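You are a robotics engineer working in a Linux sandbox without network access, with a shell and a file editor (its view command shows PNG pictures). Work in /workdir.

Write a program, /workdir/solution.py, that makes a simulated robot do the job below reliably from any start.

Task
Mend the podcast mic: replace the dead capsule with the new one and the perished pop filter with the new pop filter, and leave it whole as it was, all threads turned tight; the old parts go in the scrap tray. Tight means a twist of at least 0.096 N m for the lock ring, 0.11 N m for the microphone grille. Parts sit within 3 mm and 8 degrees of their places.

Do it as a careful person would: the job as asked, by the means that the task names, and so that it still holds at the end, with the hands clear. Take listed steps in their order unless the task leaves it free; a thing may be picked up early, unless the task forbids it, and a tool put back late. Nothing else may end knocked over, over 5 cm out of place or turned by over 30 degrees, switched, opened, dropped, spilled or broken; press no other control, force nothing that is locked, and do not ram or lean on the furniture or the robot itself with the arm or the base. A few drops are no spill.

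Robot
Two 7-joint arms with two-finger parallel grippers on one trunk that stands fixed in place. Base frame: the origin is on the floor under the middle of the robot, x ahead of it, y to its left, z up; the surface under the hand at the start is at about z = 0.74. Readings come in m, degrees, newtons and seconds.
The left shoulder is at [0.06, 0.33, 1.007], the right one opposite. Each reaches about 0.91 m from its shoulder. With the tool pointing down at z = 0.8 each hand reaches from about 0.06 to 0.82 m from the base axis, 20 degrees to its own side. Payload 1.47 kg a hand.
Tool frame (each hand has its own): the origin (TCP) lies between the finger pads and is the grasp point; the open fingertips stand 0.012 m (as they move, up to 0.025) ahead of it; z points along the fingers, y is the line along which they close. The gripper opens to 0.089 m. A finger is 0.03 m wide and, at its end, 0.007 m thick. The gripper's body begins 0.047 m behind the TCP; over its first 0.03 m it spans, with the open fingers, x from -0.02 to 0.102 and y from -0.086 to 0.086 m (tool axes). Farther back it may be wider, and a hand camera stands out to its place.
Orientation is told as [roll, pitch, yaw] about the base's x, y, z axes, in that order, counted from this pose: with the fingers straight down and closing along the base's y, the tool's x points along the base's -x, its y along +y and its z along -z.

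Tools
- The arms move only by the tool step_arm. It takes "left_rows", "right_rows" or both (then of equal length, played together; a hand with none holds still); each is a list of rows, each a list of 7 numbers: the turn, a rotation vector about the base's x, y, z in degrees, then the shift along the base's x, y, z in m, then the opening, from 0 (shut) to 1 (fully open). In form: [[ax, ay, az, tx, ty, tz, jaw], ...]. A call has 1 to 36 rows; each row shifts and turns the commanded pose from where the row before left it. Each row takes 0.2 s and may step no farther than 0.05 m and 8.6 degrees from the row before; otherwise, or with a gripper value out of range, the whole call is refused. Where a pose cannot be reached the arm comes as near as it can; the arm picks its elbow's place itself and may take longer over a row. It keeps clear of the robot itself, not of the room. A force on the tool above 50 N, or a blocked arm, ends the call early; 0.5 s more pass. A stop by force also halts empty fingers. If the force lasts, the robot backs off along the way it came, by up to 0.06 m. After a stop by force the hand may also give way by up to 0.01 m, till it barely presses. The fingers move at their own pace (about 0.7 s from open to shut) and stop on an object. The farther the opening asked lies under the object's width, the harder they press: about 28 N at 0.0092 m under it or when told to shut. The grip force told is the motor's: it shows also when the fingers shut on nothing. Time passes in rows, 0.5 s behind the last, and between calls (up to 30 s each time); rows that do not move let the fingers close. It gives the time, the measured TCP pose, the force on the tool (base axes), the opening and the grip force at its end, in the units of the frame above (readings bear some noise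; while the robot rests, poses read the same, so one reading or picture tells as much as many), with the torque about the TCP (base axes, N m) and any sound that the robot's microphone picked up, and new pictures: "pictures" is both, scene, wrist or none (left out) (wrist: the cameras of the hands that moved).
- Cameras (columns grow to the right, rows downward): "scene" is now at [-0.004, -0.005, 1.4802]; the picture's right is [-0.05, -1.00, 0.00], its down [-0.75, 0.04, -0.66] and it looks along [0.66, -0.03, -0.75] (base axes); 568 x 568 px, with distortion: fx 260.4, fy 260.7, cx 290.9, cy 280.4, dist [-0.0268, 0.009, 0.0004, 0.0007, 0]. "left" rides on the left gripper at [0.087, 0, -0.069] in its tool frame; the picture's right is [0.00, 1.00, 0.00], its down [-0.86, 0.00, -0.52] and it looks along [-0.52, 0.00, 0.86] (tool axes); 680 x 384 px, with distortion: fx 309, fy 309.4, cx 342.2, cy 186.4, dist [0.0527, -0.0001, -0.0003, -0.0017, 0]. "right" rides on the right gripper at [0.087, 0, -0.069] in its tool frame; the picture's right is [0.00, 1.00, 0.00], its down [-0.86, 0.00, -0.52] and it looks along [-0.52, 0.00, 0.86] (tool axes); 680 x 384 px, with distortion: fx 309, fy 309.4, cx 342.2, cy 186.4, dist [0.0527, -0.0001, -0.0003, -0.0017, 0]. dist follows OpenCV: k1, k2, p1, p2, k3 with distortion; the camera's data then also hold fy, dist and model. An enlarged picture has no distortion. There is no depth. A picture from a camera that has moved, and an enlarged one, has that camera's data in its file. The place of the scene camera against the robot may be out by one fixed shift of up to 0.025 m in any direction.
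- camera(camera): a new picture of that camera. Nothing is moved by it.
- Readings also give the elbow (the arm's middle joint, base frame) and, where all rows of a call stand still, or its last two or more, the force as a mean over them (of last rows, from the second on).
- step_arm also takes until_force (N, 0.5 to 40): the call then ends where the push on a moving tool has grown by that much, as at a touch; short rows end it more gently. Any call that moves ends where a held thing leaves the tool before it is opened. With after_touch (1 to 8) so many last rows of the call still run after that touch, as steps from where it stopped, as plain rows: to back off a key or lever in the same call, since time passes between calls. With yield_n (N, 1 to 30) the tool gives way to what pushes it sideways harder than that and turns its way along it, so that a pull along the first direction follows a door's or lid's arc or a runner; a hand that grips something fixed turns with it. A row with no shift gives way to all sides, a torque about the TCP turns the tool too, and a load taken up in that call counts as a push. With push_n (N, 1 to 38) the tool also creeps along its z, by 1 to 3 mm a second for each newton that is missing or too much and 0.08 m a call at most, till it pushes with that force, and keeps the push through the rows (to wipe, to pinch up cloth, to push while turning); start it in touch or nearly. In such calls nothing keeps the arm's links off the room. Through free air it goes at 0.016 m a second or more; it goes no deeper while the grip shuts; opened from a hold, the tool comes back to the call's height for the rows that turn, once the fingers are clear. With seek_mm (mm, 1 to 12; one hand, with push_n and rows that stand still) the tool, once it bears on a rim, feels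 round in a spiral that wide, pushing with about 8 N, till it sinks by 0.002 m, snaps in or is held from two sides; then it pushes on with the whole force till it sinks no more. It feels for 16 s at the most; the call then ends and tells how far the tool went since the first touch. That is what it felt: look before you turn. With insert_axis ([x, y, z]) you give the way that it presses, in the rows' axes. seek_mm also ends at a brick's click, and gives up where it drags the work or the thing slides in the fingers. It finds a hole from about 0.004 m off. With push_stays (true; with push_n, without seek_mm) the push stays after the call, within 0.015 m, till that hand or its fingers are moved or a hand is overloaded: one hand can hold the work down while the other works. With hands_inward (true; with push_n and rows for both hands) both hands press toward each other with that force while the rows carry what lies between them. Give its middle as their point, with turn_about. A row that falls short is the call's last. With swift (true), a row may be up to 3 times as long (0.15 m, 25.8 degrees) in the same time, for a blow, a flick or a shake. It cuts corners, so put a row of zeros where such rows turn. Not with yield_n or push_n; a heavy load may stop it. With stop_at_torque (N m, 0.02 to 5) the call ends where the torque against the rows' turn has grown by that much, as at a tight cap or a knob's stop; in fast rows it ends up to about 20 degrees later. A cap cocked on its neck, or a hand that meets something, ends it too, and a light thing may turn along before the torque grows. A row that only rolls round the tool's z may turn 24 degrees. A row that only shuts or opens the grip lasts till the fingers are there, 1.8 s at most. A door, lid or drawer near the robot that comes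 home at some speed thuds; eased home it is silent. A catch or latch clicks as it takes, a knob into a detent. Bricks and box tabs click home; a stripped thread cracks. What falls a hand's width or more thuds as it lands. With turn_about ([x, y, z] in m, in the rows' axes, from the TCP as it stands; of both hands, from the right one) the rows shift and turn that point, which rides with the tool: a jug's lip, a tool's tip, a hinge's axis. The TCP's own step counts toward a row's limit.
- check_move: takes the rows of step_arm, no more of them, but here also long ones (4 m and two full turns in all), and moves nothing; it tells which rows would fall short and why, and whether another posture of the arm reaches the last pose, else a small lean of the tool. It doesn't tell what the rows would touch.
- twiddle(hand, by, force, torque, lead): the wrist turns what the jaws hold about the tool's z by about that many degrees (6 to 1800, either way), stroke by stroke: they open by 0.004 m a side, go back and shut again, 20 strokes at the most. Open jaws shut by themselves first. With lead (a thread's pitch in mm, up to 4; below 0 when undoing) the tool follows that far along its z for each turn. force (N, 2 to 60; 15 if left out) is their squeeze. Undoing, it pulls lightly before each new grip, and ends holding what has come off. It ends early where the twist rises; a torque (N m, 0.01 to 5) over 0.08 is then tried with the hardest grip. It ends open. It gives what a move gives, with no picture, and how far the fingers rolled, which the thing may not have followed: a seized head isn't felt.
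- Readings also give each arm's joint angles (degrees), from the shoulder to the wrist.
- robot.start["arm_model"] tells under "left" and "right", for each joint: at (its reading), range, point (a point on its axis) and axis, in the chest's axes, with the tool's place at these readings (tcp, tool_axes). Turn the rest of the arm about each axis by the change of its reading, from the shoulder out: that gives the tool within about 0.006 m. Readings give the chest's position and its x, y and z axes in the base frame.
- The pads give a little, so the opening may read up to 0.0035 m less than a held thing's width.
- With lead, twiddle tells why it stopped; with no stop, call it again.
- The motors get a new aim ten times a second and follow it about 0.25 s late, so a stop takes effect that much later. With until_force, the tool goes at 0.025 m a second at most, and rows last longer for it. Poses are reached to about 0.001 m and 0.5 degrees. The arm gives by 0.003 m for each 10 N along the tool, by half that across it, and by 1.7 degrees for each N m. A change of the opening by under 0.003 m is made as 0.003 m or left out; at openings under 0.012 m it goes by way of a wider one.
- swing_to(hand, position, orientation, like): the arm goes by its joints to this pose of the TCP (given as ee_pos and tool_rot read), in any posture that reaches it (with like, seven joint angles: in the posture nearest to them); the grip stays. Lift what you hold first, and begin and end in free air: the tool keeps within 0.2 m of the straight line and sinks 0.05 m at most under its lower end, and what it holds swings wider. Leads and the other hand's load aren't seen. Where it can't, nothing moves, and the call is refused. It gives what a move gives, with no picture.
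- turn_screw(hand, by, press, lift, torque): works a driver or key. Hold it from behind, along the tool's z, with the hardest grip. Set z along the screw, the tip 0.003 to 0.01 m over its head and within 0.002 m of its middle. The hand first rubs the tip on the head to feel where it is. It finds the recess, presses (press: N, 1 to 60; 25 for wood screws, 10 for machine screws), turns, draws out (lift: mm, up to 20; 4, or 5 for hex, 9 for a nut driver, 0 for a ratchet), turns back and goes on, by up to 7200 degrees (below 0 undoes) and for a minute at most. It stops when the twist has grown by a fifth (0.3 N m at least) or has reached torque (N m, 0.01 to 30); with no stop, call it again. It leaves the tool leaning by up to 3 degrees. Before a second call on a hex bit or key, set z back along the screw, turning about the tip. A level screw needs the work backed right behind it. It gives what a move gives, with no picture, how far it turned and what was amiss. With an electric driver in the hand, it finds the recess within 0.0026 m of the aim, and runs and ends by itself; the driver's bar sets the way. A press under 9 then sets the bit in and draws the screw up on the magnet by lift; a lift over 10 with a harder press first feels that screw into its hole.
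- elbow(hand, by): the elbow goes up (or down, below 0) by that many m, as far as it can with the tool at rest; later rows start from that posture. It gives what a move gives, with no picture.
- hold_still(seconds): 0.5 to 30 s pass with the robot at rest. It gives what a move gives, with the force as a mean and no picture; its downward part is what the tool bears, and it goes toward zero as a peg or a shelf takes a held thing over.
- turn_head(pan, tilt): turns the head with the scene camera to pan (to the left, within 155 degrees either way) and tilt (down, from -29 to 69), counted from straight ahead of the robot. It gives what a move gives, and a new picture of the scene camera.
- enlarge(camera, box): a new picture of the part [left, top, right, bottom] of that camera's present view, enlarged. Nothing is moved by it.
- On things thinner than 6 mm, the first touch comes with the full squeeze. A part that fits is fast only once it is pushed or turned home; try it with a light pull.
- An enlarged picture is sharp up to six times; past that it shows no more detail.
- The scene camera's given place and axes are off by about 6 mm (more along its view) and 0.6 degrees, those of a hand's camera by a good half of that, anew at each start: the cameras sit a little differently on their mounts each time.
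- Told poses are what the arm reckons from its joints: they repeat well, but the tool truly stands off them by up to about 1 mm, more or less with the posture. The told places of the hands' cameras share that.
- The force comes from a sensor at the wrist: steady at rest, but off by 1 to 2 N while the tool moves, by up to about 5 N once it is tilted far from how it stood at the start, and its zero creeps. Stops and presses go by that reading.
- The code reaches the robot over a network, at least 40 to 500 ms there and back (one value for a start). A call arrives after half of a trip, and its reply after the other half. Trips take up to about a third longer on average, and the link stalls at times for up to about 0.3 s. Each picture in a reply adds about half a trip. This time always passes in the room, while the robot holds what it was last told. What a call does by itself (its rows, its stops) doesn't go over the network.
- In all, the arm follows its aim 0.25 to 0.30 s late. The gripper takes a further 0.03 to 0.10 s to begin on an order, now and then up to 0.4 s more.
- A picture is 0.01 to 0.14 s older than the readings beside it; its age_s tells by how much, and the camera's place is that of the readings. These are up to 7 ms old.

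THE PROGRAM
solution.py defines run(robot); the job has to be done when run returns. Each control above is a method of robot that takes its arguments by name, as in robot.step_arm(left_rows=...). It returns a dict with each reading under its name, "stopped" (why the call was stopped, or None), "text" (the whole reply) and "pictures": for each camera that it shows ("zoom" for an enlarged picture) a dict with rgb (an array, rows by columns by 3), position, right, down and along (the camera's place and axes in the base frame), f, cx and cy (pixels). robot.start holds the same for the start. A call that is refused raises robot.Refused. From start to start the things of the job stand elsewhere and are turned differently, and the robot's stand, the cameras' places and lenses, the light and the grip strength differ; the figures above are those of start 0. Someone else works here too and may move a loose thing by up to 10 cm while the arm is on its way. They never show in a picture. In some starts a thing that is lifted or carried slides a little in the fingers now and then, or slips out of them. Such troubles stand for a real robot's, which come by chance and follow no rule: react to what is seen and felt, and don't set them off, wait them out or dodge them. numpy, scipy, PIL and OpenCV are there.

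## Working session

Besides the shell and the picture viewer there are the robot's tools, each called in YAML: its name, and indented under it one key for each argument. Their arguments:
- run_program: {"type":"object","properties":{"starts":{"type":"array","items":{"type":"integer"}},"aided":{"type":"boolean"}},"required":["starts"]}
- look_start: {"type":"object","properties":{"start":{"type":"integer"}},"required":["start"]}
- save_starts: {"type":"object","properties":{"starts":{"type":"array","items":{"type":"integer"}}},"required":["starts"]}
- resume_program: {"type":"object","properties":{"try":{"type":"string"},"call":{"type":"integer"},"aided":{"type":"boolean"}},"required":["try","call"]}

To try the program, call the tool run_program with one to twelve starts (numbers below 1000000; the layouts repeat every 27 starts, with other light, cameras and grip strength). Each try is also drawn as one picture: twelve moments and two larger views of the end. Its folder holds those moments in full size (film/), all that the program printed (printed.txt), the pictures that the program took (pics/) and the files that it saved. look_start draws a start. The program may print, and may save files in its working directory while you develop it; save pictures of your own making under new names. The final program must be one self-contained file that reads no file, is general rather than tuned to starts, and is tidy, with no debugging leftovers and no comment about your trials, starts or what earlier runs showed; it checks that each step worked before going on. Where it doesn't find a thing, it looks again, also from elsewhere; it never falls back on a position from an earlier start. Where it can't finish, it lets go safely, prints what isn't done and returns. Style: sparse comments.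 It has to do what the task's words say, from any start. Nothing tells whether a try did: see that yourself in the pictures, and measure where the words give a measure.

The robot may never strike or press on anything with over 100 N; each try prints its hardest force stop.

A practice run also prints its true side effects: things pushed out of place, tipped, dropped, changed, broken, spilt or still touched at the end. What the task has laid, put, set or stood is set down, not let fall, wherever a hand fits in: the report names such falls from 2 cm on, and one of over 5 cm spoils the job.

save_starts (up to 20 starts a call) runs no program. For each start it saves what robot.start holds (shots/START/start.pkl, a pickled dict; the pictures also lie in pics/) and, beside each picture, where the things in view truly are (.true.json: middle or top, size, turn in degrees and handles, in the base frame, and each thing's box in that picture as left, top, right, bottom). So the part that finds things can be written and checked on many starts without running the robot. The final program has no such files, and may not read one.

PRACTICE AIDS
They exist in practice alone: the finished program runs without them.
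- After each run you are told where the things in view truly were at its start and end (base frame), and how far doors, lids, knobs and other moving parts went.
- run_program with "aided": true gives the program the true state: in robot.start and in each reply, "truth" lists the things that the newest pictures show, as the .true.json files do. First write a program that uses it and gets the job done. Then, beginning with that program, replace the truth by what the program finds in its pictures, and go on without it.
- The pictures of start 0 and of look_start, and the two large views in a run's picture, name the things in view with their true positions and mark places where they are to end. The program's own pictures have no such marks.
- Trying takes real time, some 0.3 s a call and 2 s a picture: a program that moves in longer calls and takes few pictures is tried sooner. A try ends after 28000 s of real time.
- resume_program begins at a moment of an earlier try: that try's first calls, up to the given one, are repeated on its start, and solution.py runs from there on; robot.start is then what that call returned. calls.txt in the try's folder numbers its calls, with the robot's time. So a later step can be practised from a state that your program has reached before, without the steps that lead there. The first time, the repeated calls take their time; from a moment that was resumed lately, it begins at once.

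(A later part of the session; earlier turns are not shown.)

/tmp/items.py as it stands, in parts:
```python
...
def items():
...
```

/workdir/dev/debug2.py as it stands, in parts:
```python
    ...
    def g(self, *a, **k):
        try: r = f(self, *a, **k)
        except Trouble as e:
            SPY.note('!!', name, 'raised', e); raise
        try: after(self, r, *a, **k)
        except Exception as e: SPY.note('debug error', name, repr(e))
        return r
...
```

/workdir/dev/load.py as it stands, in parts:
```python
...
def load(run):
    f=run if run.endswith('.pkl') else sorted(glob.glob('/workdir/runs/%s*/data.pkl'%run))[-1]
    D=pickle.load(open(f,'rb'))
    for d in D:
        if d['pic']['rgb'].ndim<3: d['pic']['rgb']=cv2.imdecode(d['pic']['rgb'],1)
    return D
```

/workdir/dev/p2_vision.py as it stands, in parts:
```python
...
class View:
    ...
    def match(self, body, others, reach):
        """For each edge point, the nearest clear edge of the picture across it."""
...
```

```bash
cd /workdir/dev; awk '/STEP take_off lock/,/STEP take_off damp/' ../runs/062_start19/log.txt | cut -c1-250 | sed 's/ j\[[^]]*\]//'
```

```text
# ==== STEP take_off lock ring t 172.3 call 116
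116 174.1 step_arm R n4 turn[-0.2,0.2,0.0] shift[0.0,0.0,94.7] jaw0.0510 -> p[0.5276,-0.1171,0.9108] r[0.1,0.0,-0.8] F[0.3,0.2,-0.8] M[-0.03,0.05,0.0] gap0.0512 g0.0 @move<go<fly<travel<go_over_mic<g
117 175.9 step_arm R n6 turn[-0.0,0.0,19.9] shift[38.7,129.9,14.3] jaw0.0510 -> p[0.5667,0.0132,0.9253] r[-0.3,0.3,19.2] F[0.0,0.0,-0.5] M[0.0,0.0,0.01] gap0.0512 g0.0 @move<go<fly<travel<go_over_mic<g
118 175.9 enlarge R box=[166,21,519,220] pic44 @zoom<go_over_mic<g<pull_off<take_off<attempt
# MIC [0.5665, 0.0127] true [0.566, 0.013, 0.795] yaw -151.0 q0.93 d[-0.0, -0.2, 0.0] t0.0
119 179.2 step_arm R n12 turn[0.1,-0.1,0.0] shift[-0.1,-0.3,-54.6] jaw0.0510 until_force=6 -> p[0.5669,0.013,0.8701] r[0.1,-0.3,19.1] F[0.0,0.2,-0.4] M[-0.03,0.01,0.01] gap0.0512 g0.1 @move<lower<pull_off<take_off<attempt<_at
120 180.2 step_arm R n1 turn[0.0,0.0,0.0] shift[0.0,0.0,0.0] jaw0.0450 -> p[0.5669,0.013,0.8701] r[0.1,-0.3,19.1] F[0.1,-0.1,-0.2] M[0.02,0.03,0.01] gap0.0452 g0.0 @jaws<regrip<unscrew<pull_off<take_off<attempt
121 183.5 step_arm R n13 turn[0.0,0.0,-305.0] shift[0.0,0.0,0.0] jaw0.0450 -> p[0.5665,0.0133,0.8704] r[-0.1,-0.2,74.1] F[0.4,-0.2,-0.4] M[0.02,0.06,0.01] gap0.0452 g0.1 @move<go<regrip<unscrew<pull_off<take_off
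122 184.5 step_arm R n1 turn[0.0,0.0,0.0] shift[0.0,0.0,0.0] jaw0.0280 -> p[0.5669,0.013,0.8704] r[-0.1,-0.2,74.2] F[0.7,0.0,-0.3] M[0.0,0.04,0.0] gap0.0336 g22.2 @jaws<close_on<regrip<unscrew<pull_off<take_off
123 187.9 step_arm R n14 turn[-0.0,0.0,305.0] shift[0.0,-0.1,1.1] jaw0.0280 -> p[0.5668,0.0126,0.871] r[0.0,-0.3,19.4] F[2.8,-0.6,-1.2] M[0.0,0.01,-0.01] gap0.0336 g21.6 @move<twist<unscrew<pull_off<take_off<attempt
124 188.9 step_arm R n1 turn[0.0,0.0,0.0] shift[0.0,0.0,0.0] jaw0.0450 -> p[0.5663,0.0128,0.8714] r[0.0,-0.3,19.5] F[-0.1,0.2,-0.7] M[-0.04,0.0,0.0] gap0.0452 g0.2 @jaws<regrip<unscrew<pull_off<take_off<attempt
125 192.1 step_arm R n13 turn[0.0,0.0,-305.0] shift[0.0,0.0,0.0] jaw0.0450 -> p[0.5671,0.0123,0.8719] r[0.0,0.0,74.1] F[0.0,-0.4,-0.6] M[0.03,0.0,0.0] gap0.0452 g0.1 @move<go<regrip<unscrew<pull_off<take_off
126 193.1 step_arm R n1 turn[0.0,0.0,0.0] shift[0.0,0.0,0.0] jaw0.0280 -> p[0.5669,0.0133,0.8718] r[0.0,0.0,74.5] F[0.1,0.6,-0.1] M[-0.01,0.0,0.01] gap0.0344 g21.9 @jaws<close_on<regrip<unscrew<pull_off<take_off
127 196.3 step_arm R n13 turn[0.0,0.0,305.0] shift[-0.1,0.1,1.1] jaw0.0280 -> p[0.5665,0.0124,0.8726] r[0.1,-0.3,19.3] F[-0.1,-1.4,-0.4] M[-0.03,-0.01,0.02] gap0.034 g20.8 @move<twist<unscrew<pull_off<take_off<attempt
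128 197.3 step_arm R n1 turn[0.0,0.0,0.0] shift[0.0,0.0,0.0] jaw0.0450 -> p[0.5664,0.0127,0.8727] r[0.1,-0.3,19.2] F[-0.1,0.1,-0.6] M[-0.02,0.0,0.0] gap0.0452 g0.1 @jaws<regrip<unscrew<pull_off<take_off<attempt
129 200.7 step_arm R n13 turn[0.0,0.0,-305.0] shift[0.0,0.0,0.0] jaw0.0450 -> p[0.5666,0.0128,0.873] r[0.0,0.0,74.0] F[0.0,0.1,-0.4] M[-0.02,0.0,0.01] gap0.0452 g0.1 @move<go<regrip<unscrew<pull_off<take_off
130 201.7 step_arm R n1 turn[0.0,0.0,0.0] shift[0.0,0.0,0.0] jaw0.0280 -> p[0.5668,0.0129,0.8727] r[0.0,0.0,74.3] F[0.0,0.0,0.1] M[0.0,0.0,0.02] gap0.0344 g22.0 @jaws<close_on<regrip<unscrew<pull_off<take_off
131 204.9 step_arm R n13 turn[0.0,0.0,305.0] shift[0.0,0.0,1.1] jaw0.0280 -> p[0.5659,0.0122,0.8736] r[0.1,0.0,19.3] F[-0.9,-2.1,-0.1] M[-0.03,0.02,-0.02] gap0.034 g20.7 @move<twist<unscrew<pull_off<take_off<attempt
132 205.9 step_arm R n1 turn[0.0,0.0,0.0] shift[0.0,0.0,0.0] jaw0.0450 -> p[0.5661,0.0127,0.8739] r[0.1,0.1,19.3] F[0.0,0.1,-0.5] M[-0.01,0.0,0.01] gap0.0452 g0.1 @jaws<regrip<unscrew<pull_off<take_off<attempt
133 209.2 step_arm R n13 turn[0.0,0.0,-305.0] shift[0.0,0.0,0.0] jaw0.0450 -> p[0.5669,0.0131,0.8746] r[0.0,-0.2,74.0] F[0.2,0.4,0.0] M[-0.06,0.02,0.01] gap0.0452 g0.0 @move<go<regrip<unscrew<pull_off<take_off
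134 210.2 step_arm R n1 turn[0.0,0.0,0.0] shift[0.0,0.0,0.0] jaw0.0280 -> p[0.567,0.013,0.8743] r[0.0,-0.1,74.1] F[0.1,-0.4,-0.4] M[0.03,0.01,0.01] gap0.0344 g22.2 @jaws<close_on<regrip<unscrew<pull_off<take_off
135 213.7 step_arm R n14 turn[-0.0,0.0,305.0] shift[-0.1,-0.1,1.1] jaw0.0280 -> p[0.5661,0.0128,0.875] r[-0.2,-0.2,19.4] F[-0.3,-1.1,-0.4] M[0.0,0.06,0.0] gap0.034 g20.2 @move<twist<unscrew<pull_off<take_off<attempt
136 214.9 step_arm R n3 turn[0.0,0.0,0.0] shift[0.0,0.0,6.0] jaw0.0280 until_force=5 -> p[0.5662,0.0125,0.8807] r[-0.1,-0.2,19.1] F[0.0,0.1,-0.6] M[-0.02,0.0,0.0] gap0.034 g20.8 @move<unscrew<pull_off<take_off<attempt<_attemp
137 216.5 step_arm R n5 turn[0.0,0.0,0.0] shift[0.0,0.0,21.1] jaw0.0280 until_force=8 -> p[0.5661,0.0125,0.902] r[-0.2,-0.2,19.1] F[-0.1,0.2,-0.9] M[-0.04,-0.01,0.0] gap0.034 g20.2 @move<pull_off<take_off<attempt<_attempt<_at
138 217.8 step_arm R n2 turn[0.0,0.0,0.0] shift[0.0,0.0,15.0] jaw0.0280 -> p[0.5664,0.013,0.9176] r[-0.1,-0.1,19.2] F[-0.1,0.3,0.0] M[-0.03,-0.02,0.01] gap0.028 g0.1 STOP stopped in row 2 (right hand): the held thing left the
139 218.8 step_arm R n1 turn[0.0,0.0,0.0] shift[0.0,0.0,0.0] jaw0.0400 -> p[0.5662,0.0133,0.9176] r[-0.1,0.0,19.2] F[0.1,0.2,-0.3] M[-0.04,0.02,0.0] gap0.04 g0.0 @jaws<recover<attempt<_attempt<_attempt2
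140 219.8 step_arm R n2 turn[0.1,0.1,0.0] shift[0.0,0.0,-6.9] jaw0.0400 -> p[0.5665,0.0133,0.911] r[-0.1,0.0,19.2] F[-0.3,0.0,-0.4] M[0.01,-0.04,0.01] gap0.04 g0.1 @move<recover<attempt<_attempt<_attempt2
141 220.8 step_arm R n2 turn[0.0,0.0,-0.1] shift[0.1,-0.3,14.3] jaw0.0400 -> p[0.5665,0.0132,0.9255] r[-0.1,0.0,19.2] F[0.1,0.1,-0.2] M[-0.02,0.01,0.0] gap0.04 g0.1 @move<go<fly<travel<go_over_mic<g
142 220.8 enlarge R box=[165,20,519,219] pic45 @zoom<go_over_mic<g<take_off<attempt<_attempt
# MIC [0.5665, 0.0127] true [0.566, 0.013, 0.795] yaw -151.0 q0.92 d[0.0, 0.0, 0.0] t0.0
143 220.8 enlarge R box=[229,121,453,247] pic46 @zoom<seen_on_mic<g<take_off<attempt<_attempt
# ONMIC lock ring 0.0031 err[0.5, -0.3, -3.4] tilt0 q0.92 d[0.1, -0.2, 0.1] t0.0 | col[0.12, -0.02, -0.64, 0.04] n81 True
144 222.8 step_arm R n3 turn[0.1,0.0,-0.0] shift[0.0,-0.4,-0.4] jaw0.0510 -> p[0.5666,0.0122,0.9243] r[-0.1,0.0,19.2] F[-0.1,0.3,-0.2] M[-0.04,-0.01,0.01] gap0.0508 g0.0 @move<go<fly<travel<go_over_mic<g
145 222.8 enlarge R box=[166,20,520,220] pic47 @zoom<go_over_mic<g<pull_off<take_off<attempt
# MIC [0.5665, 0.0127] true [0.566, 0.013, 0.795] yaw -151.0 q0.92 d[0.1, 0.1, 0.0] t0.0
146 226.1 step_arm R n12 turn[0.0,0.0,0.0] shift[0.0,0.3,-54.2] jaw0.0510 until_force=6 -> p[0.5663,0.0127,0.8704] r[-0.1,0.0,19.2] F[-0.1,0.3,-0.2] M[-0.04,-0.02,0.01] gap0.0508 g0.0 @move<lower<pull_off<take_off<attempt<_at
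147 227.1 step_arm R n1 turn[0.0,0.0,0.0] shift[0.0,0.0,0.0] jaw0.0450 -> p[0.5663,0.0127,0.8704] r[-0.1,0.0,19.2] F[-0.4,0.0,-0.1] M[0.01,-0.06,0.01] gap0.0448 g0.0 @jaws<regrip<unscrew<pull_off<take_off<attempt
148 230.3 step_arm R n13 turn[0.0,0.0,-305.0] shift[0.0,0.0,0.0] jaw0.0450 -> p[0.5664,0.0129,0.8709] r[0.1,0.0,73.7] F[0.0,-0.1,-0.6] M[0.01,-0.01,0.01] gap0.0448 g0.1 @move<go<regrip<unscrew<pull_off<take_off
149 231.3 step_arm R n1 turn[0.0,0.0,0.0] shift[0.0,0.0,0.0] jaw0.0280 -> p[0.5667,0.0129,0.8708] r[0.0,0.0,74.2] F[0.4,-0.1,-0.4] M[0.01,-0.01,0.01] gap0.034 g21.9 @jaws<close_on<regrip<unscrew<pull_off<take_off
150 234.7 step_arm R n14 turn[-0.0,-0.0,305.0] shift[0.0,-0.1,1.1] jaw0.0280 -> p[0.5665,0.0126,0.8714] r[0.1,0.0,18.8] F[-1.1,-0.8,-0.1] M[0.03,-0.02,-0.13] gap0.0336 g24.2 @move<twist<unscrew<pull_off<take_off<attempt
151 235.8 step_arm R n1 turn[0.0,0.0,0.0] shift[0.0,0.0,0.0] jaw0.0450 -> p[0.5666,0.0127,0.8716] r[0.1,0.0,18.8] F[0.0,0.0,-0.2] M[0.0,-0.01,0.01] gap0.0452 g0.0 @jaws<regrip<unscrew<pull_off<take_off<attempt
152 239.0 step_arm R n13 turn[0.0,0.0,-305.0] shift[0.0,0.0,0.0] jaw0.0450 -> p[0.5662,0.0129,0.8712] r[0.1,-0.2,73.9] F[0.0,-0.1,-0.1] M[0.02,-0.01,0.0] gap0.0452 g0.1 @move<go<regrip<unscrew<pull_off<take_off
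153 240.0 step_arm R n1 turn[0.0,0.0,0.0] shift[0.0,0.0,0.0] jaw0.0280 -> p[0.5666,0.0125,0.8715] r[0.1,-0.2,73.9] F[-0.3,-0.3,-0.6] M[0.02,-0.03,0.01] gap0.0344 g21.7 @jaws<close_on<regrip<unscrew<pull_off<take_off
154 243.4 step_arm R n14 turn[-0.1,-0.0,305.0] shift[0.1,0.0,1.1] jaw0.0280 -> p[0.5671,0.0126,0.8726] r[0.0,0.1,18.9] F[0.1,0.0,0.1] M[-0.02,0.01,-0.13] gap0.0336 g24.3 @move<twist<unscrew<pull_off<take_off<attempt
155 244.4 step_arm R n1 turn[0.0,0.0,0.0] shift[0.0,0.0,0.0] jaw0.0450 -> p[0.567,0.0126,0.8726] r[0.0,0.0,18.9] F[0.3,0.1,-0.3] M[-0.02,0.04,0.0] gap0.0452 g0.1 @jaws<regrip<unscrew<pull_off<take_off<attempt
156 247.8 step_arm R n13 turn[0.0,0.0,-305.0] shift[0.0,0.0,0.0] jaw0.0450 -> p[0.5662,0.0129,0.8727] r[0.1,-0.1,74.0] F[0.1,0.0,-0.7] M[-0.01,0.01,0.01] gap0.0452 g0.0 @move<go<regrip<unscrew<pull_off<take_off
157 248.8 step_arm R n1 turn[0.0,0.0,0.0] shift[0.0,0.0,0.0] jaw0.0280 -> p[0.5667,0.0124,0.873] r[0.0,-0.1,74.1] F[0.7,-0.2,-0.5] M[0.01,0.03,0.01] gap0.0344 g21.9 @jaws<close_on<regrip<unscrew<pull_off<take_off
158 252.2 step_arm R n14 turn[-0.0,-0.0,305.0] shift[0.0,0.0,1.1] jaw0.0280 -> p[0.5666,0.0126,0.8736] r[0.0,0.2,19.0] F[-0.2,-0.5,-0.5] M[0.04,-0.1,-0.11] gap0.0336 g25.4 @move<twist<unscrew<pull_off<take_off<attempt
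159 253.2 step_arm R n1 turn[0.0,0.0,0.0] shift[0.0,0.0,0.0] jaw0.0450 -> p[0.5666,0.0127,0.8736] r[0.0,0.2,19.1] F[0.0,-0.3,-0.6] M[0.05,0.01,0.02] gap0.0452 g0.0 @jaws<regrip<unscrew<pull_off<take_off<attempt
160 256.4 step_arm R n13 turn[0.0,0.0,-305.0] shift[0.0,0.0,0.0] jaw0.0450 -> p[0.5671,0.0128,0.8744] r[0.1,0.0,73.8] F[0.1,-0.1,-0.5] M[0.01,0.01,0.01] gap0.0452 g0.1 @move<go<regrip<unscrew<pull_off<take_off
161 257.6 step_arm R n1 turn[0.0,0.0,0.0] shift[0.0,0.0,0.0] jaw0.0280 -> p[0.5671,0.0129,0.8741] r[0.1,0.1,74.0] F[0.0,-0.3,-0.6] M[0.03,0.0,0.01] gap0.0344 g21.8 @jaws<close_on<regrip<unscrew<pull_off<take_off
162 261.1 step_arm R n14 turn[-0.0,-0.0,305.0] shift[-0.1,0.0,1.1] jaw0.0280 -> p[0.5663,0.0124,0.8748] r[0.0,0.0,19.1] F[-0.7,-0.3,-1.1] M[0.03,-0.01,-0.04] gap0.034 g25.3 @move<twist<unscrew<pull_off<take_off<attempt
163 262.3 step_arm R n3 turn[0.0,0.0,0.0] shift[0.0,0.0,6.0] jaw0.0280 until_force=5 -> p[0.5662,0.0124,0.8746] r[0.0,0.0,19.0] F[0.3,0.1,-0.7] M[0.03,0.01,0.01] gap0.034 g24.9 STOP stopped in row 3 (right hand): the force on
164 263.5 step_arm R n1 turn[0.0,0.0,0.0] shift[0.0,0.0,0.0] jaw0.0450 -> p[0.5663,0.0124,0.8747] r[-0.1,0.1,19.0] F[0.2,-0.2,-0.3] M[0.03,0.03,0.01] gap0.0452 g0.1 @jaws<regrip<unscrew<pull_off<take_off<attempt
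165 266.7 step_arm R n13 turn[0.0,0.0,-304.9] shift[0.3,0.3,0.0] jaw0.0450 -> p[0.5665,0.0133,0.8752] r[0.0,-0.1,74.0] F[-0.2,0.0,-0.2] M[0.02,-0.03,0.0] gap0.0452 g0.2 @move<go<regrip<unscrew<pull_off<take_off
166 268.3 step_arm R n1 turn[0.0,0.0,0.0] shift[0.0,0.0,0.0] jaw0.0280 -> p[0.5665,0.0128,0.8745] r[-0.1,0.0,74.4] F[0.1,-0.3,-0.5] M[0.01,-0.03,0.02] gap0.0344 g21.9 @jaws<close_on<regrip<unscrew<pull_off<take_off
167 272.3 step_arm R n14 turn[-0.1,0.0,305.0] shift[0.0,-0.4,1.1] jaw0.0280 -> p[0.5669,0.0122,0.8757] r[0.0,0.0,19.4] F[-0.4,-0.7,-0.3] M[0.01,0.01,0.04] gap0.034 g24.2 @move<twist<unscrew<pull_off<take_off<attempt
168 273.5 step_arm R n3 turn[0.0,0.0,0.0] shift[0.0,0.0,6.0] jaw0.0280 until_force=5 -> p[0.5668,0.0121,0.8755] r[0.1,0.0,19.3] F[0.1,0.3,-0.4] M[-0.02,-0.03,0.01] gap0.034 g24.2 STOP stopped in row 3 (right hand): the force 
169 274.5 step_arm R n1 turn[0.0,0.0,0.0] shift[0.0,0.0,0.0] jaw0.0450 -> p[0.5667,0.0121,0.8755] r[0.0,0.0,19.3] F[-0.1,0.1,-0.5] M[-0.02,-0.02,0.01] gap0.0452 g0.1 @jaws<regrip<unscrew<pull_off<take_off<attempt
170 277.9 step_arm R n14 turn[-0.1,-0.0,-305.2] shift[-0.3,0.6,0.0] jaw0.0450 -> p[0.5671,0.0125,0.8761] r[-0.1,0.0,73.8] F[0.3,-0.6,0.0] M[0.07,0.05,0.01] gap0.0452 g0.1 @move<go<regrip<unscrew<pull_off<take_off
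171 279.1 step_arm R n1 turn[0.0,0.0,0.0] shift[0.0,0.0,0.0] jaw0.0280 -> p[0.5673,0.0135,0.8766] r[-0.2,-0.1,73.9] F[2.4,0.7,0.9] M[0.01,-0.02,0.02] gap0.0344 g24.6 @jaws<close_on<regrip<unscrew<pull_off<take_off
172 283.1 step_arm R n14 turn[0.0,0.1,305.0] shift[-0.5,0.2,1.1] jaw0.0280 -> p[0.5663,0.0121,0.8764] r[0.1,0.2,19.1] F[-0.8,-2.8,-0.5] M[-0.03,-0.05,-0.1] gap0.034 g24.5 @move<twist<unscrew<pull_off<take_off<attempt
173 284.3 step_arm R n3 turn[0.0,0.0,0.0] shift[0.0,0.0,6.0] jaw0.0280 until_force=5 -> p[0.5664,0.0135,0.8787] r[0.1,0.1,19.1] F[-0.5,-0.8,1.9] M[-0.08,-0.03,0.02] gap0.034 g24.5 STOP stopped in row 3 (right hand): the force
174 285.3 step_arm R n1 turn[0.0,0.0,0.0] shift[0.0,0.0,0.0] jaw0.0450 -> p[0.5658,0.0132,0.8767] r[0.1,0.1,19.1] F[-0.1,-0.2,-0.4] M[0.03,-0.01,0.02] gap0.0452 g0.0 @jaws<regrip<unscrew<pull_off<take_off<attempt
175 288.7 step_arm R n14 turn[-0.1,-0.1,-305.0] shift[0.1,-0.8,0.0] jaw0.0450 -> p[0.5663,0.0122,0.8776] r[0.0,-0.1,73.6] F[0.3,-0.1,-0.6] M[0.0,0.05,0.01] gap0.0452 g0.1 @move<go<regrip<unscrew<pull_off<take_off
176 290.5 step_arm R n1 turn[0.0,0.0,0.0] shift[0.0,0.0,0.0] jaw0.0280 -> p[0.5669,0.0123,0.877] r[-0.2,-0.2,73.7] F[3.1,1.0,-0.5] M[-0.02,0.04,0.03] gap0.0348 g27.3 @jaws<close_on<regrip<unscrew<pull_off<take_off
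177 293.9 step_arm R n14 turn[-0.1,0.0,305.0] shift[0.2,0.4,1.1] jaw0.0280 -> p[0.5668,0.0122,0.8774] r[-0.2,0.1,19.1] F[-1.4,-2.7,0.0] M[-0.02,-0.02,-0.07] gap0.0348 g26.4 @move<twist<unscrew<pull_off<take_off<attempt
178 295.0 step_arm R n3 turn[0.0,0.0,0.0] shift[0.0,0.0,6.0] jaw0.0280 until_force=5 -> p[0.5666,0.0135,0.88] r[-0.1,-0.1,19.2] F[-0.4,-0.4,2.6] M[0.01,0.01,0.01] gap0.0348 g26.3 STOP stopped in row 3 (right hand): the force o
179 296.0 step_arm R n1 turn[0.0,0.0,0.0] shift[0.0,0.0,0.0] jaw0.0468 -> p[0.5661,0.0132,0.878] r[-0.1,0.0,19.0] F[0.3,0.2,-0.6] M[-0.03,0.05,0.01] gap0.0468 g0.0 @jaws<recover<attempt<_attempt<_attempt2
180 297.4 step_arm R n4 turn[0.1,0.1,0.0] shift[0.0,0.0,30.7] jaw0.0468 -> p[0.5663,0.0129,0.9078] r[0.1,0.3,18.9] F[0.0,0.1,-0.5] M[-0.02,0.0,0.01] gap0.0468 g0.0 @move<recover<attempt<_attempt<_attempt2
181 298.5 step_arm R n2 turn[0.0,0.0,-0.1] shift[-0.1,-0.8,14.3] jaw0.0510 -> p[0.5657,0.0124,0.9227] r[0.1,0.3,18.9] F[0.0,-0.1,-0.5] M[0.01,0.0,0.01] gap0.0508 g0.0 @move<go<fly<travel<go_over_mic<g
182 298.5 enlarge R box=[164,22,519,223] pic48 @zoom<go_over_mic<g<pull_off<take_off<attempt
# MIC [0.5666, 0.0127] true [0.567, 0.012, 0.795] yaw -148.0 q0.91 d[0.2, -0.2, 0.0] t0.0
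183 301.7 step_arm R n12 turn[0.0,-0.2,0.0] shift[0.7,0.2,-52.7] jaw0.0510 until_force=6 -> p[0.5669,0.0124,0.8699] r[-0.1,-0.1,18.9] F[0.1,-0.1,-0.4] M[0.01,0.01,0.02] gap0.0508 g0.1 @move<lower<pull_off<take_off<attempt<_at
184 302.8 step_arm R n1 turn[0.0,0.0,0.0] shift[0.0,0.0,0.0] jaw0.0450 -> p[0.5669,0.0123,0.8699] r[-0.1,-0.1,18.9] F[-0.1,0.0,-0.4] M[0.0,-0.02,0.02] gap0.0448 g0.1 @jaws<regrip<unscrew<pull_off<take_off<attempt
185 306.0 step_arm R n13 turn[0.0,0.0,-305.0] shift[0.0,0.0,0.0] jaw0.0450 -> p[0.5672,0.0125,0.8703] r[-0.1,0.2,73.6] F[-0.1,-0.2,-0.8] M[0.02,-0.01,0.01] gap0.0448 g0.0 @move<go<regrip<unscrew<pull_off<take_off
186 307.0 step_arm R n1 turn[0.0,0.0,0.0] shift[0.0,0.0,0.0] jaw0.0280 -> p[0.5672,0.0124,0.8702] r[-0.1,0.2,73.7] F[0.0,0.2,-0.4] M[-0.02,-0.02,0.02] gap0.0348 g24.8 @jaws<close_on<regrip<unscrew<pull_off<take_off
187 310.4 step_arm R n14 turn[0.1,0.0,305.0] shift[-0.3,0.1,1.1] jaw0.0280 -> p[0.5666,0.0125,0.8716] r[-0.1,-0.1,18.8] F[0.2,-0.4,-0.7] M[0.0,-0.01,0.02] gap0.0348 g24.6 @move<twist<unscrew<pull_off<take_off<attempt
188 311.4 step_arm R n1 turn[0.0,0.0,0.0] shift[0.0,0.0,0.0] jaw0.0450 -> p[0.5666,0.0125,0.8716] r[-0.1,-0.1,18.7] F[-0.1,0.2,-0.7] M[-0.03,-0.02,0.01] gap0.0448 g0.0 @jaws<regrip<unscrew<pull_off<take_off<attempt
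189 314.6 step_arm R n13 turn[0.0,0.0,-305.0] shift[0.0,0.0,0.0] jaw0.0450 -> p[0.5661,0.0131,0.8718] r[0.0,-0.4,73.7] F[-0.2,0.1,-0.2] M[-0.01,-0.03,0.01] gap0.0448 g0.1 @move<go<regrip<unscrew<pull_off<take_off
190 315.6 step_arm R n1 turn[0.0,0.0,0.0] shift[0.0,0.0,0.0] jaw0.0280 -> p[0.5666,0.013,0.871] r[-0.2,0.1,73.7] F[0.2,0.3,-0.5] M[-0.01,-0.02,0.02] gap0.034 g21.1 @jaws<close_on<regrip<unscrew<pull_off<take_off
191 319.2 step_arm R n14 turn[-0.1,0.0,305.0] shift[0.2,-0.2,1.1] jaw0.0280 -> p[0.5672,0.0125,0.8728] r[-0.1,-0.2,19.1] F[2.4,-0.5,-0.3] M[-0.03,-0.04,0.02] gap0.034 g21.9 @move<twist<unscrew<pull_off<take_off<attempt
192 320.2 step_arm R n1 turn[0.0,0.0,0.0] shift[0.0,0.0,0.0] jaw0.0450 -> p[0.5664,0.0126,0.8724] r[0.0,-0.1,18.9] F[-0.2,-0.2,-0.8] M[0.03,-0.02,0.01] gap0.0452 g0.0 @jaws<regrip<unscrew<pull_off<take_off<attempt
193 323.6 step_arm R n13 turn[0.0,0.0,-305.0] shift[0.0,0.0,0.0] jaw0.0450 -> p[0.5666,0.0121,0.8724] r[0.0,-0.1,73.6] F[-0.2,-0.2,-0.5] M[0.03,-0.01,0.01] gap0.0452 g0.1 @move<go<regrip<unscrew<pull_off<take_off
194 324.6 step_arm R n1 turn[0.0,0.0,0.0] shift[0.0,0.0,0.0] jaw0.0280 -> p[0.5667,0.0117,0.872] r[-0.1,0.0,73.7] F[0.4,-0.5,-0.6] M[-0.05,0.03,0.02] gap0.0344 g21.6 @jaws<close_on<regrip<unscrew<pull_off<take_off
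195 328.0 step_arm R n14 turn[-0.0,0.0,305.0] shift[0.0,0.2,1.1] jaw0.0280 -> p[0.5666,0.0122,0.8735] r[-0.2,-0.1,19.3] F[0.0,0.2,-0.6] M[-0.04,-0.02,0.01] gap0.034 g21.1 @move<twist<unscrew<pull_off<take_off<attempt
196 329.0 step_arm R n1 turn[0.0,0.0,0.0] shift[0.0,0.0,0.0] jaw0.0450 -> p[0.5668,0.0123,0.8734] r[-0.2,-0.1,18.7] F[-0.1,0.3,-0.6] M[-0.05,-0.01,0.02] gap0.0452 g0.0 @jaws<regrip<unscrew<pull_off<take_off<attempt
197 332.2 step_arm R n13 turn[0.0,0.0,-305.0] shift[0.0,0.0,0.0] jaw0.0450 -> p[0.5672,0.0117,0.8724] r[0.1,0.1,73.4] F[0.2,0.0,-1.0] M[-0.01,0.02,0.01] gap0.0452 g0.1 @move<go<regrip<unscrew<pull_off<take_off
198 333.6 step_arm R n1 turn[0.0,0.0,0.0] shift[0.0,0.0,0.0] jaw0.0280 -> p[0.5671,0.0121,0.8737] r[0.1,0.0,73.6] F[-0.1,0.2,-0.6] M[-0.02,-0.01,0.02] gap0.0344 g21.7 @jaws<close_on<regrip<unscrew<pull_off<take_off
199 337.0 step_arm R n14 turn[0.1,-0.1,305.0] shift[-0.5,0.7,1.1] jaw0.0280 -> p[0.5662,0.0126,0.8741] r[-0.4,-0.1,19.2] F[-0.6,-2.7,-0.3] M[-0.05,0.01,0.01] gap0.034 g20.5 @move<twist<unscrew<pull_off<take_off<attempt
200 338.2 step_arm R n3 turn[0.0,0.0,0.0] shift[0.0,0.0,6.0] jaw0.0280 until_force=5 -> p[0.5657,0.013,0.8802] r[-0.2,-0.2,18.9] F[0.0,0.2,-0.8] M[-0.02,0.0,0.01] gap0.034 g21.1 @move<unscrew<pull_off<take_off<attempt<_attemp
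201 339.9 step_arm R n5 turn[0.0,0.0,0.0] shift[0.0,0.0,22.4] jaw0.0280 until_force=8 -> p[0.5659,0.0136,0.9025] r[-0.2,-0.1,18.9] F[0.2,0.3,-0.7] M[-0.05,0.03,0.01] gap0.034 g20.8 @move<pull_off<take_off<attempt<_attempt<_at
202 340.9 step_arm R n2 turn[0.0,0.0,0.0] shift[0.0,0.0,15.0] jaw0.0280 -> p[0.5663,0.0132,0.918] r[-0.2,-0.1,18.9] F[-0.1,0.2,-0.9] M[-0.03,-0.02,0.01] gap0.034 g20.9 @move<go<pull_off<take_off<attempt<_attempt
203 340.9 enlarge R box=[169,148,514,343] pic49 @zoom<inspect<g<pull_off<take_off<attempt
# INSPECT lock ring True held [0.1, 0.1, 26.5] err[-0.7, -0.8, 0.1] tilt0 q0.90 d[0.1, 0.0, 6.1] t0.2
204 343.1 step_arm R n6 turn[0.1,0.1,-11.5] shift[-107.4,-87.9,-5.3] jaw0.0280 -> p[0.4589,-0.0754,0.9119] r[0.2,0.1,7.4] F[0.1,0.1,-0.7] M[-0.02,0.01,0.02] gap0.034 g21.1 @move<go<fly<travel<set_down<park
205 343.1 camera R pic50 @look<set_down<park<g<take_off<attempt
206 343.1 enlarge R box=[168,148,514,343] pic51 @zoom<inspect<g<set_down<park<g
# INSPECT lock ring True held [0.1, 0.1, 26.5] err[-0.2, -0.3, -1.0] tilt0 q0.91 d[0.0, 0.0, 6.1] t0.4
207 345.1 step_arm R n4 turn[-0.1,-0.0,0.0] shift[0.1,0.1,-73.5] jaw0.0280 -> p[0.4592,-0.0745,0.8384] r[-0.2,0.0,7.4] F[-0.2,-0.1,-0.6] M[0.02,-0.03,0.01] gap0.034 g20.5 @move<go<set_down<park<g<take_off
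208 349.4 step_arm R n18 turn[0.0,0.0,-0.0] shift[0.0,0.0,-80.0] jaw0.0280 until_force=3 -> p[0.4593,-0.0744,0.7661] r[-0.2,0.0,7.4] F[-0.2,0.0,-0.8] M[0.01,-0.02,0.02] gap0.034 g21.1 STOP stopped in row 18 (right hand): the
209 350.4 step_arm R n1 turn[0.0,0.0,0.0] shift[0.0,0.0,0.0] jaw0.0470 -> p[0.4593,-0.0744,0.766] r[-0.2,0.0,7.4] F[-0.1,0.0,-0.5] M[-0.01,-0.01,0.01] gap0.0472 g0.2 @jaws<set_down<park<g<take_off<attempt
210 351.8 step_arm R n4 turn[0.2,0.0,-0.0] shift[0.0,0.0,50.0] jaw0.0470 -> p[0.4589,-0.075,0.8159] r[0.3,-0.1,7.4] F[-0.1,0.0,-0.5] M[0.01,-0.01,0.01] gap0.0472 g0.0 @move<go<set_down<park<g<take_off
211 351.8 enlarge R box=[238,132,445,249] pic52 @zoom<sight<g<set_down<park<g
# SIGHT lock ring True upright 0 [0.4597, -0.0744, 0.7506] err[-0.3, -0.4, 0.6] tilt0 q0.88 d[0.4, 0.0, 0.0] t0.0
# ==== STEP take_off damping ring t 351.8 call 212
```

```bash
cd /workdir/runs; for d in 04[6-9]* 05* 06*; do [ -f $d/printed.txt ] && echo "$d: $(grep -c . $d/calls.txt) $(grep -h 'Trouble\|mended\|Not done' $d/printed.txt | sed 's/Trouble: the //' | cut -c1-50 | uniq -c | tr -s ' ' | tr '\n' ';')"; done; cd /workdir; python3 - <<'EOF'
import pickle,glob
for i in range(27):
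    try: s=pickle.load(open(f'shots/{i}/start.pkl','rb'))
    except Exception as e: continue
    print(i,s['left_ee_pos'],s['left_tool_rot'],[round(x) for x in s['left_joint angles']],s['right_ee_pos'],s['right_tool_rot'],[round(x) for x in s['right_joint angles']])
print(s['arm_model']['right'])
EOF
```

```text
046_start1: 134 
047_start0: 116  6 mic is not in view; 1 Not done: take off the foam windshield; take off t;
047_start1: 462  1 perished pop filter slipped out of the fingers; 1 lock ring does not go onto the mic; 3 fingers are not round the grille; 1 The mic is mended.;
048_start0: 439  1 damping ring does not sit right; 1 The mic is mended.;
048_start2: 372  1 damping ring does not sit right; 1 left hand did not get to [0.534 0.276 0.78 ]; 2 fingers are not round the lock ring; 1 fingers did not get hold of the lock ring; 3 fingers are not round the lock ring; 1 Not done: fit the lock ring; fit the resonator cap;
048_start3: 437  1 damping ring does not sit right; 1 The mic is mended.;
048_start4: 471  1 grille does not sit right; 1 The mic is mended.;
048_start5: 467  2 foam windshield does not sit right; 1 The mic is mended.;
048_start6: 210  1 new capsule does not stay put; 5 new capsule is out of reach; 1 Not done: fit the new capsule; fit the damping rin;
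049_start10: 394  1 The mic is mended.;
049_start11: 437  1 lock ring does not go onto the mic; 1 The mic is mended.;
049_start12: 397  1 lock ring slipped out of the fingers; 3 lock ring is out of reach; 2 right hand did not get to [ 0.751 -0.168 0.818]; 1 Not done: fit the lock ring; fit the resonator cap;
049_start6: 413  1 new capsule is out of reach; 1 fingers are not round the resonator cap; 1 The mic is mended.;
049_start7: 389  1 The mic is mended.;
049_start8: 395  1 dead capsule slipped out of the fingers; 1 The mic is mended.;
049_start9: 394  1 The mic is mended.;
050_start12: 289 
051_start12: 278 
052_start12: 274 
053_start11: 277  1 raise Trouble(f"the fingers are not round the ; 1 <run_path>.fingers are not round the resonator cap;
054_start11: 315  1 The mic is mended.;
055_start11: 315 
056_start11: 323  1 raise Trouble(f"the fingers did not get hold o; 1 <run_path>.fingers did not get hold of the resonat;
057_start11: 711  1 The mic is mended.;
058_start11: 1183  6 grille is not in view; 1 raise Trouble(f"the {part.name} is not in view; 1 <run_path>.grille is not in view;
059_start11: 1119  1 The mic is mended.;
060_start11: 451  1 The mic is mended.;
061_start12: 392  1 The mic is mended.;
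061_start13: 397  1 The mic is mended.;
061_start14: 388  1 The mic is mended.;
061_start15: 260  1 right hand did not get to [ 0.79 -0.171 1. ]; 1 right hand did not get to [ 0.789 -0.171 0.79 ]; 1 fingers are not round the new capsule; 2 right hand did not get to [ 0.789 -0.171 0.79 ]; 1 fingers are not round the new capsule; 1 Not done: fit the new capsule; fit the damping rin;
062_start15: 395  1 The mic is mended.;
062_start16: 433  1 perished pop filter slipped out of the fingers; 1 new pop filter does not go onto the mic; 1 The mic is mended.;
062_start17: 290  6 fingers are not round the lock ring; 1 Not done: fit the lock ring; fit the resonator cap;
062_start18: 80  1 right hand did not get to [0.63 0.021 0.935]; 2 right hand did not get to [0.63 0.021 0.937]; 4 right hand did not get to [0.63 0.021 0.936]; 1 right hand did not get to [0.63 0.021 0.937]; 2 right hand did not get to [0.63 0.021 0.936]; 2 right hand did not get to [0.63 0.021 0.937]; 1 Not done: take off the foam windshield; take off t;
062_start19: 282  1 lock ring slipped out of the fingers; 1 lock ring does not come off its thread; 1 dead capsule slipped out of the fingers; 5 dead capsule is out of reach; 1 Not done: scrap the dead capsule; scrap the perish;
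0 [0.435, 0.158, 1.0271] [0.0, 0.1, 0.0] [40, -13, -14, 120, -3, 72, -153] [0.3631, -0.1472, 1.126] [0.0, 0.0, 0.0] [64, -26, -24, 113, -10, 91, -138]
1 [0.3775, 0.2682, 1.1079] [-0.1, 0.0, 0.0] [72, -43, -39, 120, -25, 96, -141] [0.3773, -0.1035, 1.0749] [0.1, 0.0, 0.0] [54, -18, -15, 117, -5, 80, -140]
2 [0.4059, 0.2213, 1.0597] [0.0, 0.0, 0.0] [83, -39, -48, 122, -28, 87, -136] [0.3714, -0.1245, 1.0745] [0.2, 0.0, -0.1] [57, -22, -19, 120, -7, 81, -140]
3 [0.42, 0.1924, 1.0308] [0.2, -0.1, -0.1] [69, -25, -40, 124, -16, 76, -144] [0.4415, -0.1382, 1.0193] [0.0, 0.0, 0.0] [60, -12, -30, 119, -6, 71, -148]
4 [0.4635, 0.271, 1.0464] [0.0, -0.1, 0.0] [71, -25, -52, 118, -20, 79, -154] [0.3691, -0.131, 1.09] [0.0, 0.1, 0.0] [60, -23, -21, 118, -8, 84, -139]
5 [0.3581, 0.1585, 1.0983] [0.0, 0.0, 0.0] [61, -28, -23, 120, -11, 87, -139] [0.443, -0.1339, 1.032] [-0.1, 0.0, 0.0] [58, -11, -28, 116, -5, 73, -148]
6 [0.3912, 0.2465, 1.0601] [0.1, -0.1, 0.0] [82, -46, -46, 125, -31, 90, -134] [0.449, -0.1115, 1.0498] [0.0, 0.0, 0.0] [34, -6, -5, 110, 0, 76, -150]
7 [0.4466, 0.1229, 1.0502] [-0.1, 0.0, 0.0] [53, -9, -23, 112, -3, 76, -149] [0.4047, -0.2247, 1.1001] [0.0, 0.0, 0.0] [78, -35, -43, 116, -23, 91, -140]
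8 [0.3779, 0.1025, 1.1232] [0.2, 0.1, -0.1] [50, -16, -12, 108, -3, 89, -141] [0.3428, -0.189, 1.1247] [-0.1, -0.1, 0.0] [64, -34, -25, 118, -14, 94, -138]
9 [0.3764, 0.107, 1.0844] [-0.1, 0.0, 0.0] [52, -18, -14, 116, -4, 82, -141] [0.3734, -0.2733, 1.0666] [0.0, 0.1, 0.0] [71, -46, -40, 127, -28, 91, -140]
10 [0.4253, 0.252, 1.0305] [0.0, 0.0, 0.0] [57, -27, -37, 126, -16, 76, -153] [0.4389, -0.1481, 1.0442] [0.0, 0.0, -0.1] [84, -19, -50, 116, -15, 77, -141]
11 [0.3656, 0.1406, 1.0785] [-0.3, -0.1, -0.1] [62, -26, -23, 121, -10, 83, -138] [0.3658, -0.14, 1.091] [0.0, 0.0, 0.0] [59, -25, -21, 119, -9, 85, -140]
12 [0.366, 0.139, 1.1185] [0.0, 0.0, 0.0] [60, -24, -21, 114, -8, 89, -140] [0.4206, -0.1928, 1.0198] [-0.4, 0.0, 0.3] [81, -30, -49, 125, -23, 76, -139]
13 [0.3626, 0.1472, 1.0809] [0.0, 0.1, 0.0] [62, -27, -23, 121, -10, 84, -138] [0.3537, -0.1685, 1.0964] [-0.1, 0.1, -0.1] [63, -31, -25, 121, -13, 88, -138]
14 [0.4332, 0.163, 1.0193] [0.0, 0.0, 0.0] [74, -19, -44, 122, -14, 73, -144] [0.4015, -0.2325, 1.066] [0.1, 0.0, -0.3] [76, -38, -44, 123, -25, 87, -139]
15 [0.3646, 0.1437, 1.1092] [0.0, 0.0, 0.0] [63, -26, -24, 116, -10, 88, -138] [0.3759, -0.111, 1.1122] [0.0, 0.0, 0.0] [56, -18, -17, 111, -5, 87, -140]
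16 [0.4334, 0.1627, 1.0481] [0.0, 0.0, 0.0] [40, -14, -14, 118, -4, 76, -153] [0.4246, -0.2728, 1.1011] [0.0, 0.0, -0.1] [90, -46, -51, 113, -35, 99, -137]
17 [0.4326, 0.1647, 1.0262] [-0.1, -0.1, 0.0] [40, -14, -14, 122, -4, 72, -153] [0.571, -0.3331, 1.0261] [0.0, -0.1, -0.1] [111, -39, -87, 97, -39, 86, -153]
18 [0.4459, 0.1239, 1.0455] [0.0, 0.0, 0.0] [53, -9, -23, 113, -4, 75, -149] [0.4315, -0.3145, 1.0615] [0.0, 0.0, 0.0] [-64, -37, 49, 121, 27, 86, 157]
19 [0.4329, 0.1642, 1.0242] [0.1, 0.1, 0.0] [40, -14, -14, 122, -4, 72, -153] [0.3641, -0.1437, 1.1151] [0.1, 0.0, 0.0] [60, -25, -22, 115, -9, 89, -140]
{'at': [60.02, -24.92, -21.52, 114.77, -8.83, 88.59, -139.45], 'range': [[-175.0, 175.0], [-116.0, 118.0], [-175.0, 175.0], [-3.0, 181.0], [-175.0, 175.0], [-95.0, 178.0], [-175.0, 175.0]], 'point': [[0.06, -0.33, 0.0], [0.06, -0.33, 0.0], [-0.0017, -0.4369, 0.2657], [0.0371, -0.4082, 0.2863], [0.3065, -0.1934, 0.3546], [0.3065, -0.1934, 0.3546], [0.3642, -0.1439, 0.2576]], 'axis': [[0.0, 0.0, 1.0], [-0.8662, 0.4997, 0.0], [-0.2105, -0.3649, 0.9069], [-0.6396, 0.753, 0.1545], [0.7595, 0.65, -0.0241], [-0.6502, 0.7598, 0.001], [-0.0003, 0.0011, -1.0]], 'slides': [False, False, False, False, False, False, False], 'tcp': [0.3641, -0.1437, 0.1078], 'tool_axes': [[-1.0, -0.0002, 0.0003], [-0.0002, 1.0, 0.0011], [-0.0003, 0.0011, -1.0]]}
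```

```bash
cd /workdir/runs; python3 - <<'EOF'
import re,glob,numpy as np
for f in sorted(glob.glob('04[89]*/log.txt')+glob.glob('05[89]*/log.txt')+glob.glob('06*/log.txt')):
    J={'L':[],'R':[]}
    for l in open(f):
        m=re.match(r'(\d+) \S+ \S+ ([LR]) .* j\[([^]]*)\]',l)
        if m and int(m[1])>30: J[m[2]].append([int(x) for x in m[3].split(',')])
    print(f[:12],*['%s j1 %d..%d j3 %d..%d j6 %d..%d j7 %d..%d'%(k,*[g(np.array(v)[:,i]) for i in (0,2,5,6) for g in (min,max)]) for k,v in J.items() if v])
EOF
```

```text
048_start0/l L j1 20..42 j3 -23..0 j6 35..76 j7 -162..-121 R j1 -3..55 j3 -58..16 j6 33..84 j7 -176..126
048_start2/l L j1 -14..65 j3 -72..31 j6 37..86 j7 -176..122 R j1 25..47 j3 -27..-5 j6 48..77 j7 -161..-157
048_start3/l L j1 0..85 j3 -76..19 j6 30..84 j7 -174..123 R j1 2..50 j3 -24..11 j6 33..76 j7 -176..-154
048_start4/l L j1 -14..68 j3 -68..36 j6 28..85 j7 -176..130 R j1 19..44 j3 -23..7 j6 31..76 j7 -176..-112
048_start5/l L j1 27..53 j3 -41..-4 j6 29..77 j7 -175..-76 R j1 24..91 j3 -65..0 j6 26..80 j7 -172..117
048_start6/l L j1 14..65 j3 -69..-14 j6 33..84 j7 -172..116 R j1 -15..-3 j3 -30..2 j6 51..74 j7 -175..-152
049_start10/ L j1 10..72 j3 -70..7 j6 31..81 j7 -172..119 R j1 21..51 j3 -29..-4 j6 42..78 j7 -166..-157
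049_start11/ L j1 15..31 j3 -19..-8 j6 29..75 j7 -166..-152 R j1 10..73 j3 -67..22 j6 29..83 j7 -176..127
049_start12/ L j1 15..66 j3 -41..3 j6 36..76 j7 -175..-79 R j1 -47..96 j3 -68..71 j6 24..91 j7 -175..117
049_start6/l L j1 10..65 j3 -70..5 j6 33..84 j7 -172..120 R j1 -8..54 j3 -29..17 j6 27..77 j7 -176..-154
049_start7/l L j1 23..55 j3 -26..7 j6 36..82 j7 -161..-116 R j1 14..80 j3 -64..5 j6 29..80 j7 -169..120
049_start8/l L j1 -5..45 j3 -14..8 j6 38..77 j7 -176..-156 R j1 0..63 j3 -70..8 j6 33..80 j7 -175..119
049_start9/l L j1 27..55 j3 -33..-7 j6 38..78 j7 -163..-79 R j1 14..78 j3 -70..-3 j6 29..79 j7 -171..117
058_start11/ L j1 -37..4 j3 2..55 j6 4..104 j7 -176..152 R j1 -27..53 j3 -28..54 j6 32..80 j7 -176..130
059_start11/ L j1 -22..9 j3 4..46 j6 28..75 j7 -175..153 R j1 -13..38 j3 -7..51 j6 61..89 j7 -176..138
060_start11/ L j1 15..28 j3 -19..-8 j6 70..75 j7 -166..-164 R j1 -14..40 j3 -15..30 j6 58..84 j7 -175..-72
061_start12/ L j1 10..46 j3 -34..2 j6 30..75 j7 -176..-80 R j1 3..95 j3 -68..19 j6 26..79 j7 -175..136
061_start13/ L j1 23..37 j3 -26..-14 j6 35..76 j7 -163..-123 R j1 18..77 j3 -71..-7 j6 32..86 j7 -172..113
061_start14/ L j1 21..62 j3 -62..-4 j6 33..91 j7 -172..123 R j1 15..50 j3 -34..2 j6 37..77 j7 -168..-154
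061_start15/ L j1 6..62 j3 -63..-6 j6 38..88 j7 -175..121 R j1 4..20 j3 -15..2 j6 57..101 j7 -169..-152
062_start15/ L j1 7..62 j3 -65..7 j6 37..88 j7 -172..122 R j1 17..39 j3 -28..-12 j6 23..82 j7 -164..-150
062_start16/ L j1 16..52 j3 -20..4 j6 32..76 j7 -164..-154 R j1 -9..84 j3 -63..26 j6 29..76 j7 -176..135
062_start17/ L j1 14..42 j3 -18..9 j6 47..75 j7 -175..-97 R j1 8..56 j3 -67..2 j6 41..83 j7 -176..120
062_start18/ R j1 -124..-100 j3 50..142 j6 66..115 j7 -5..176
062_start19/ L j1 16..40 j3 -20..1 j6 64..80 j7 -164..-155 R j1 11..79 j3 -67..8 j6 32..85 j7 -175..119
```

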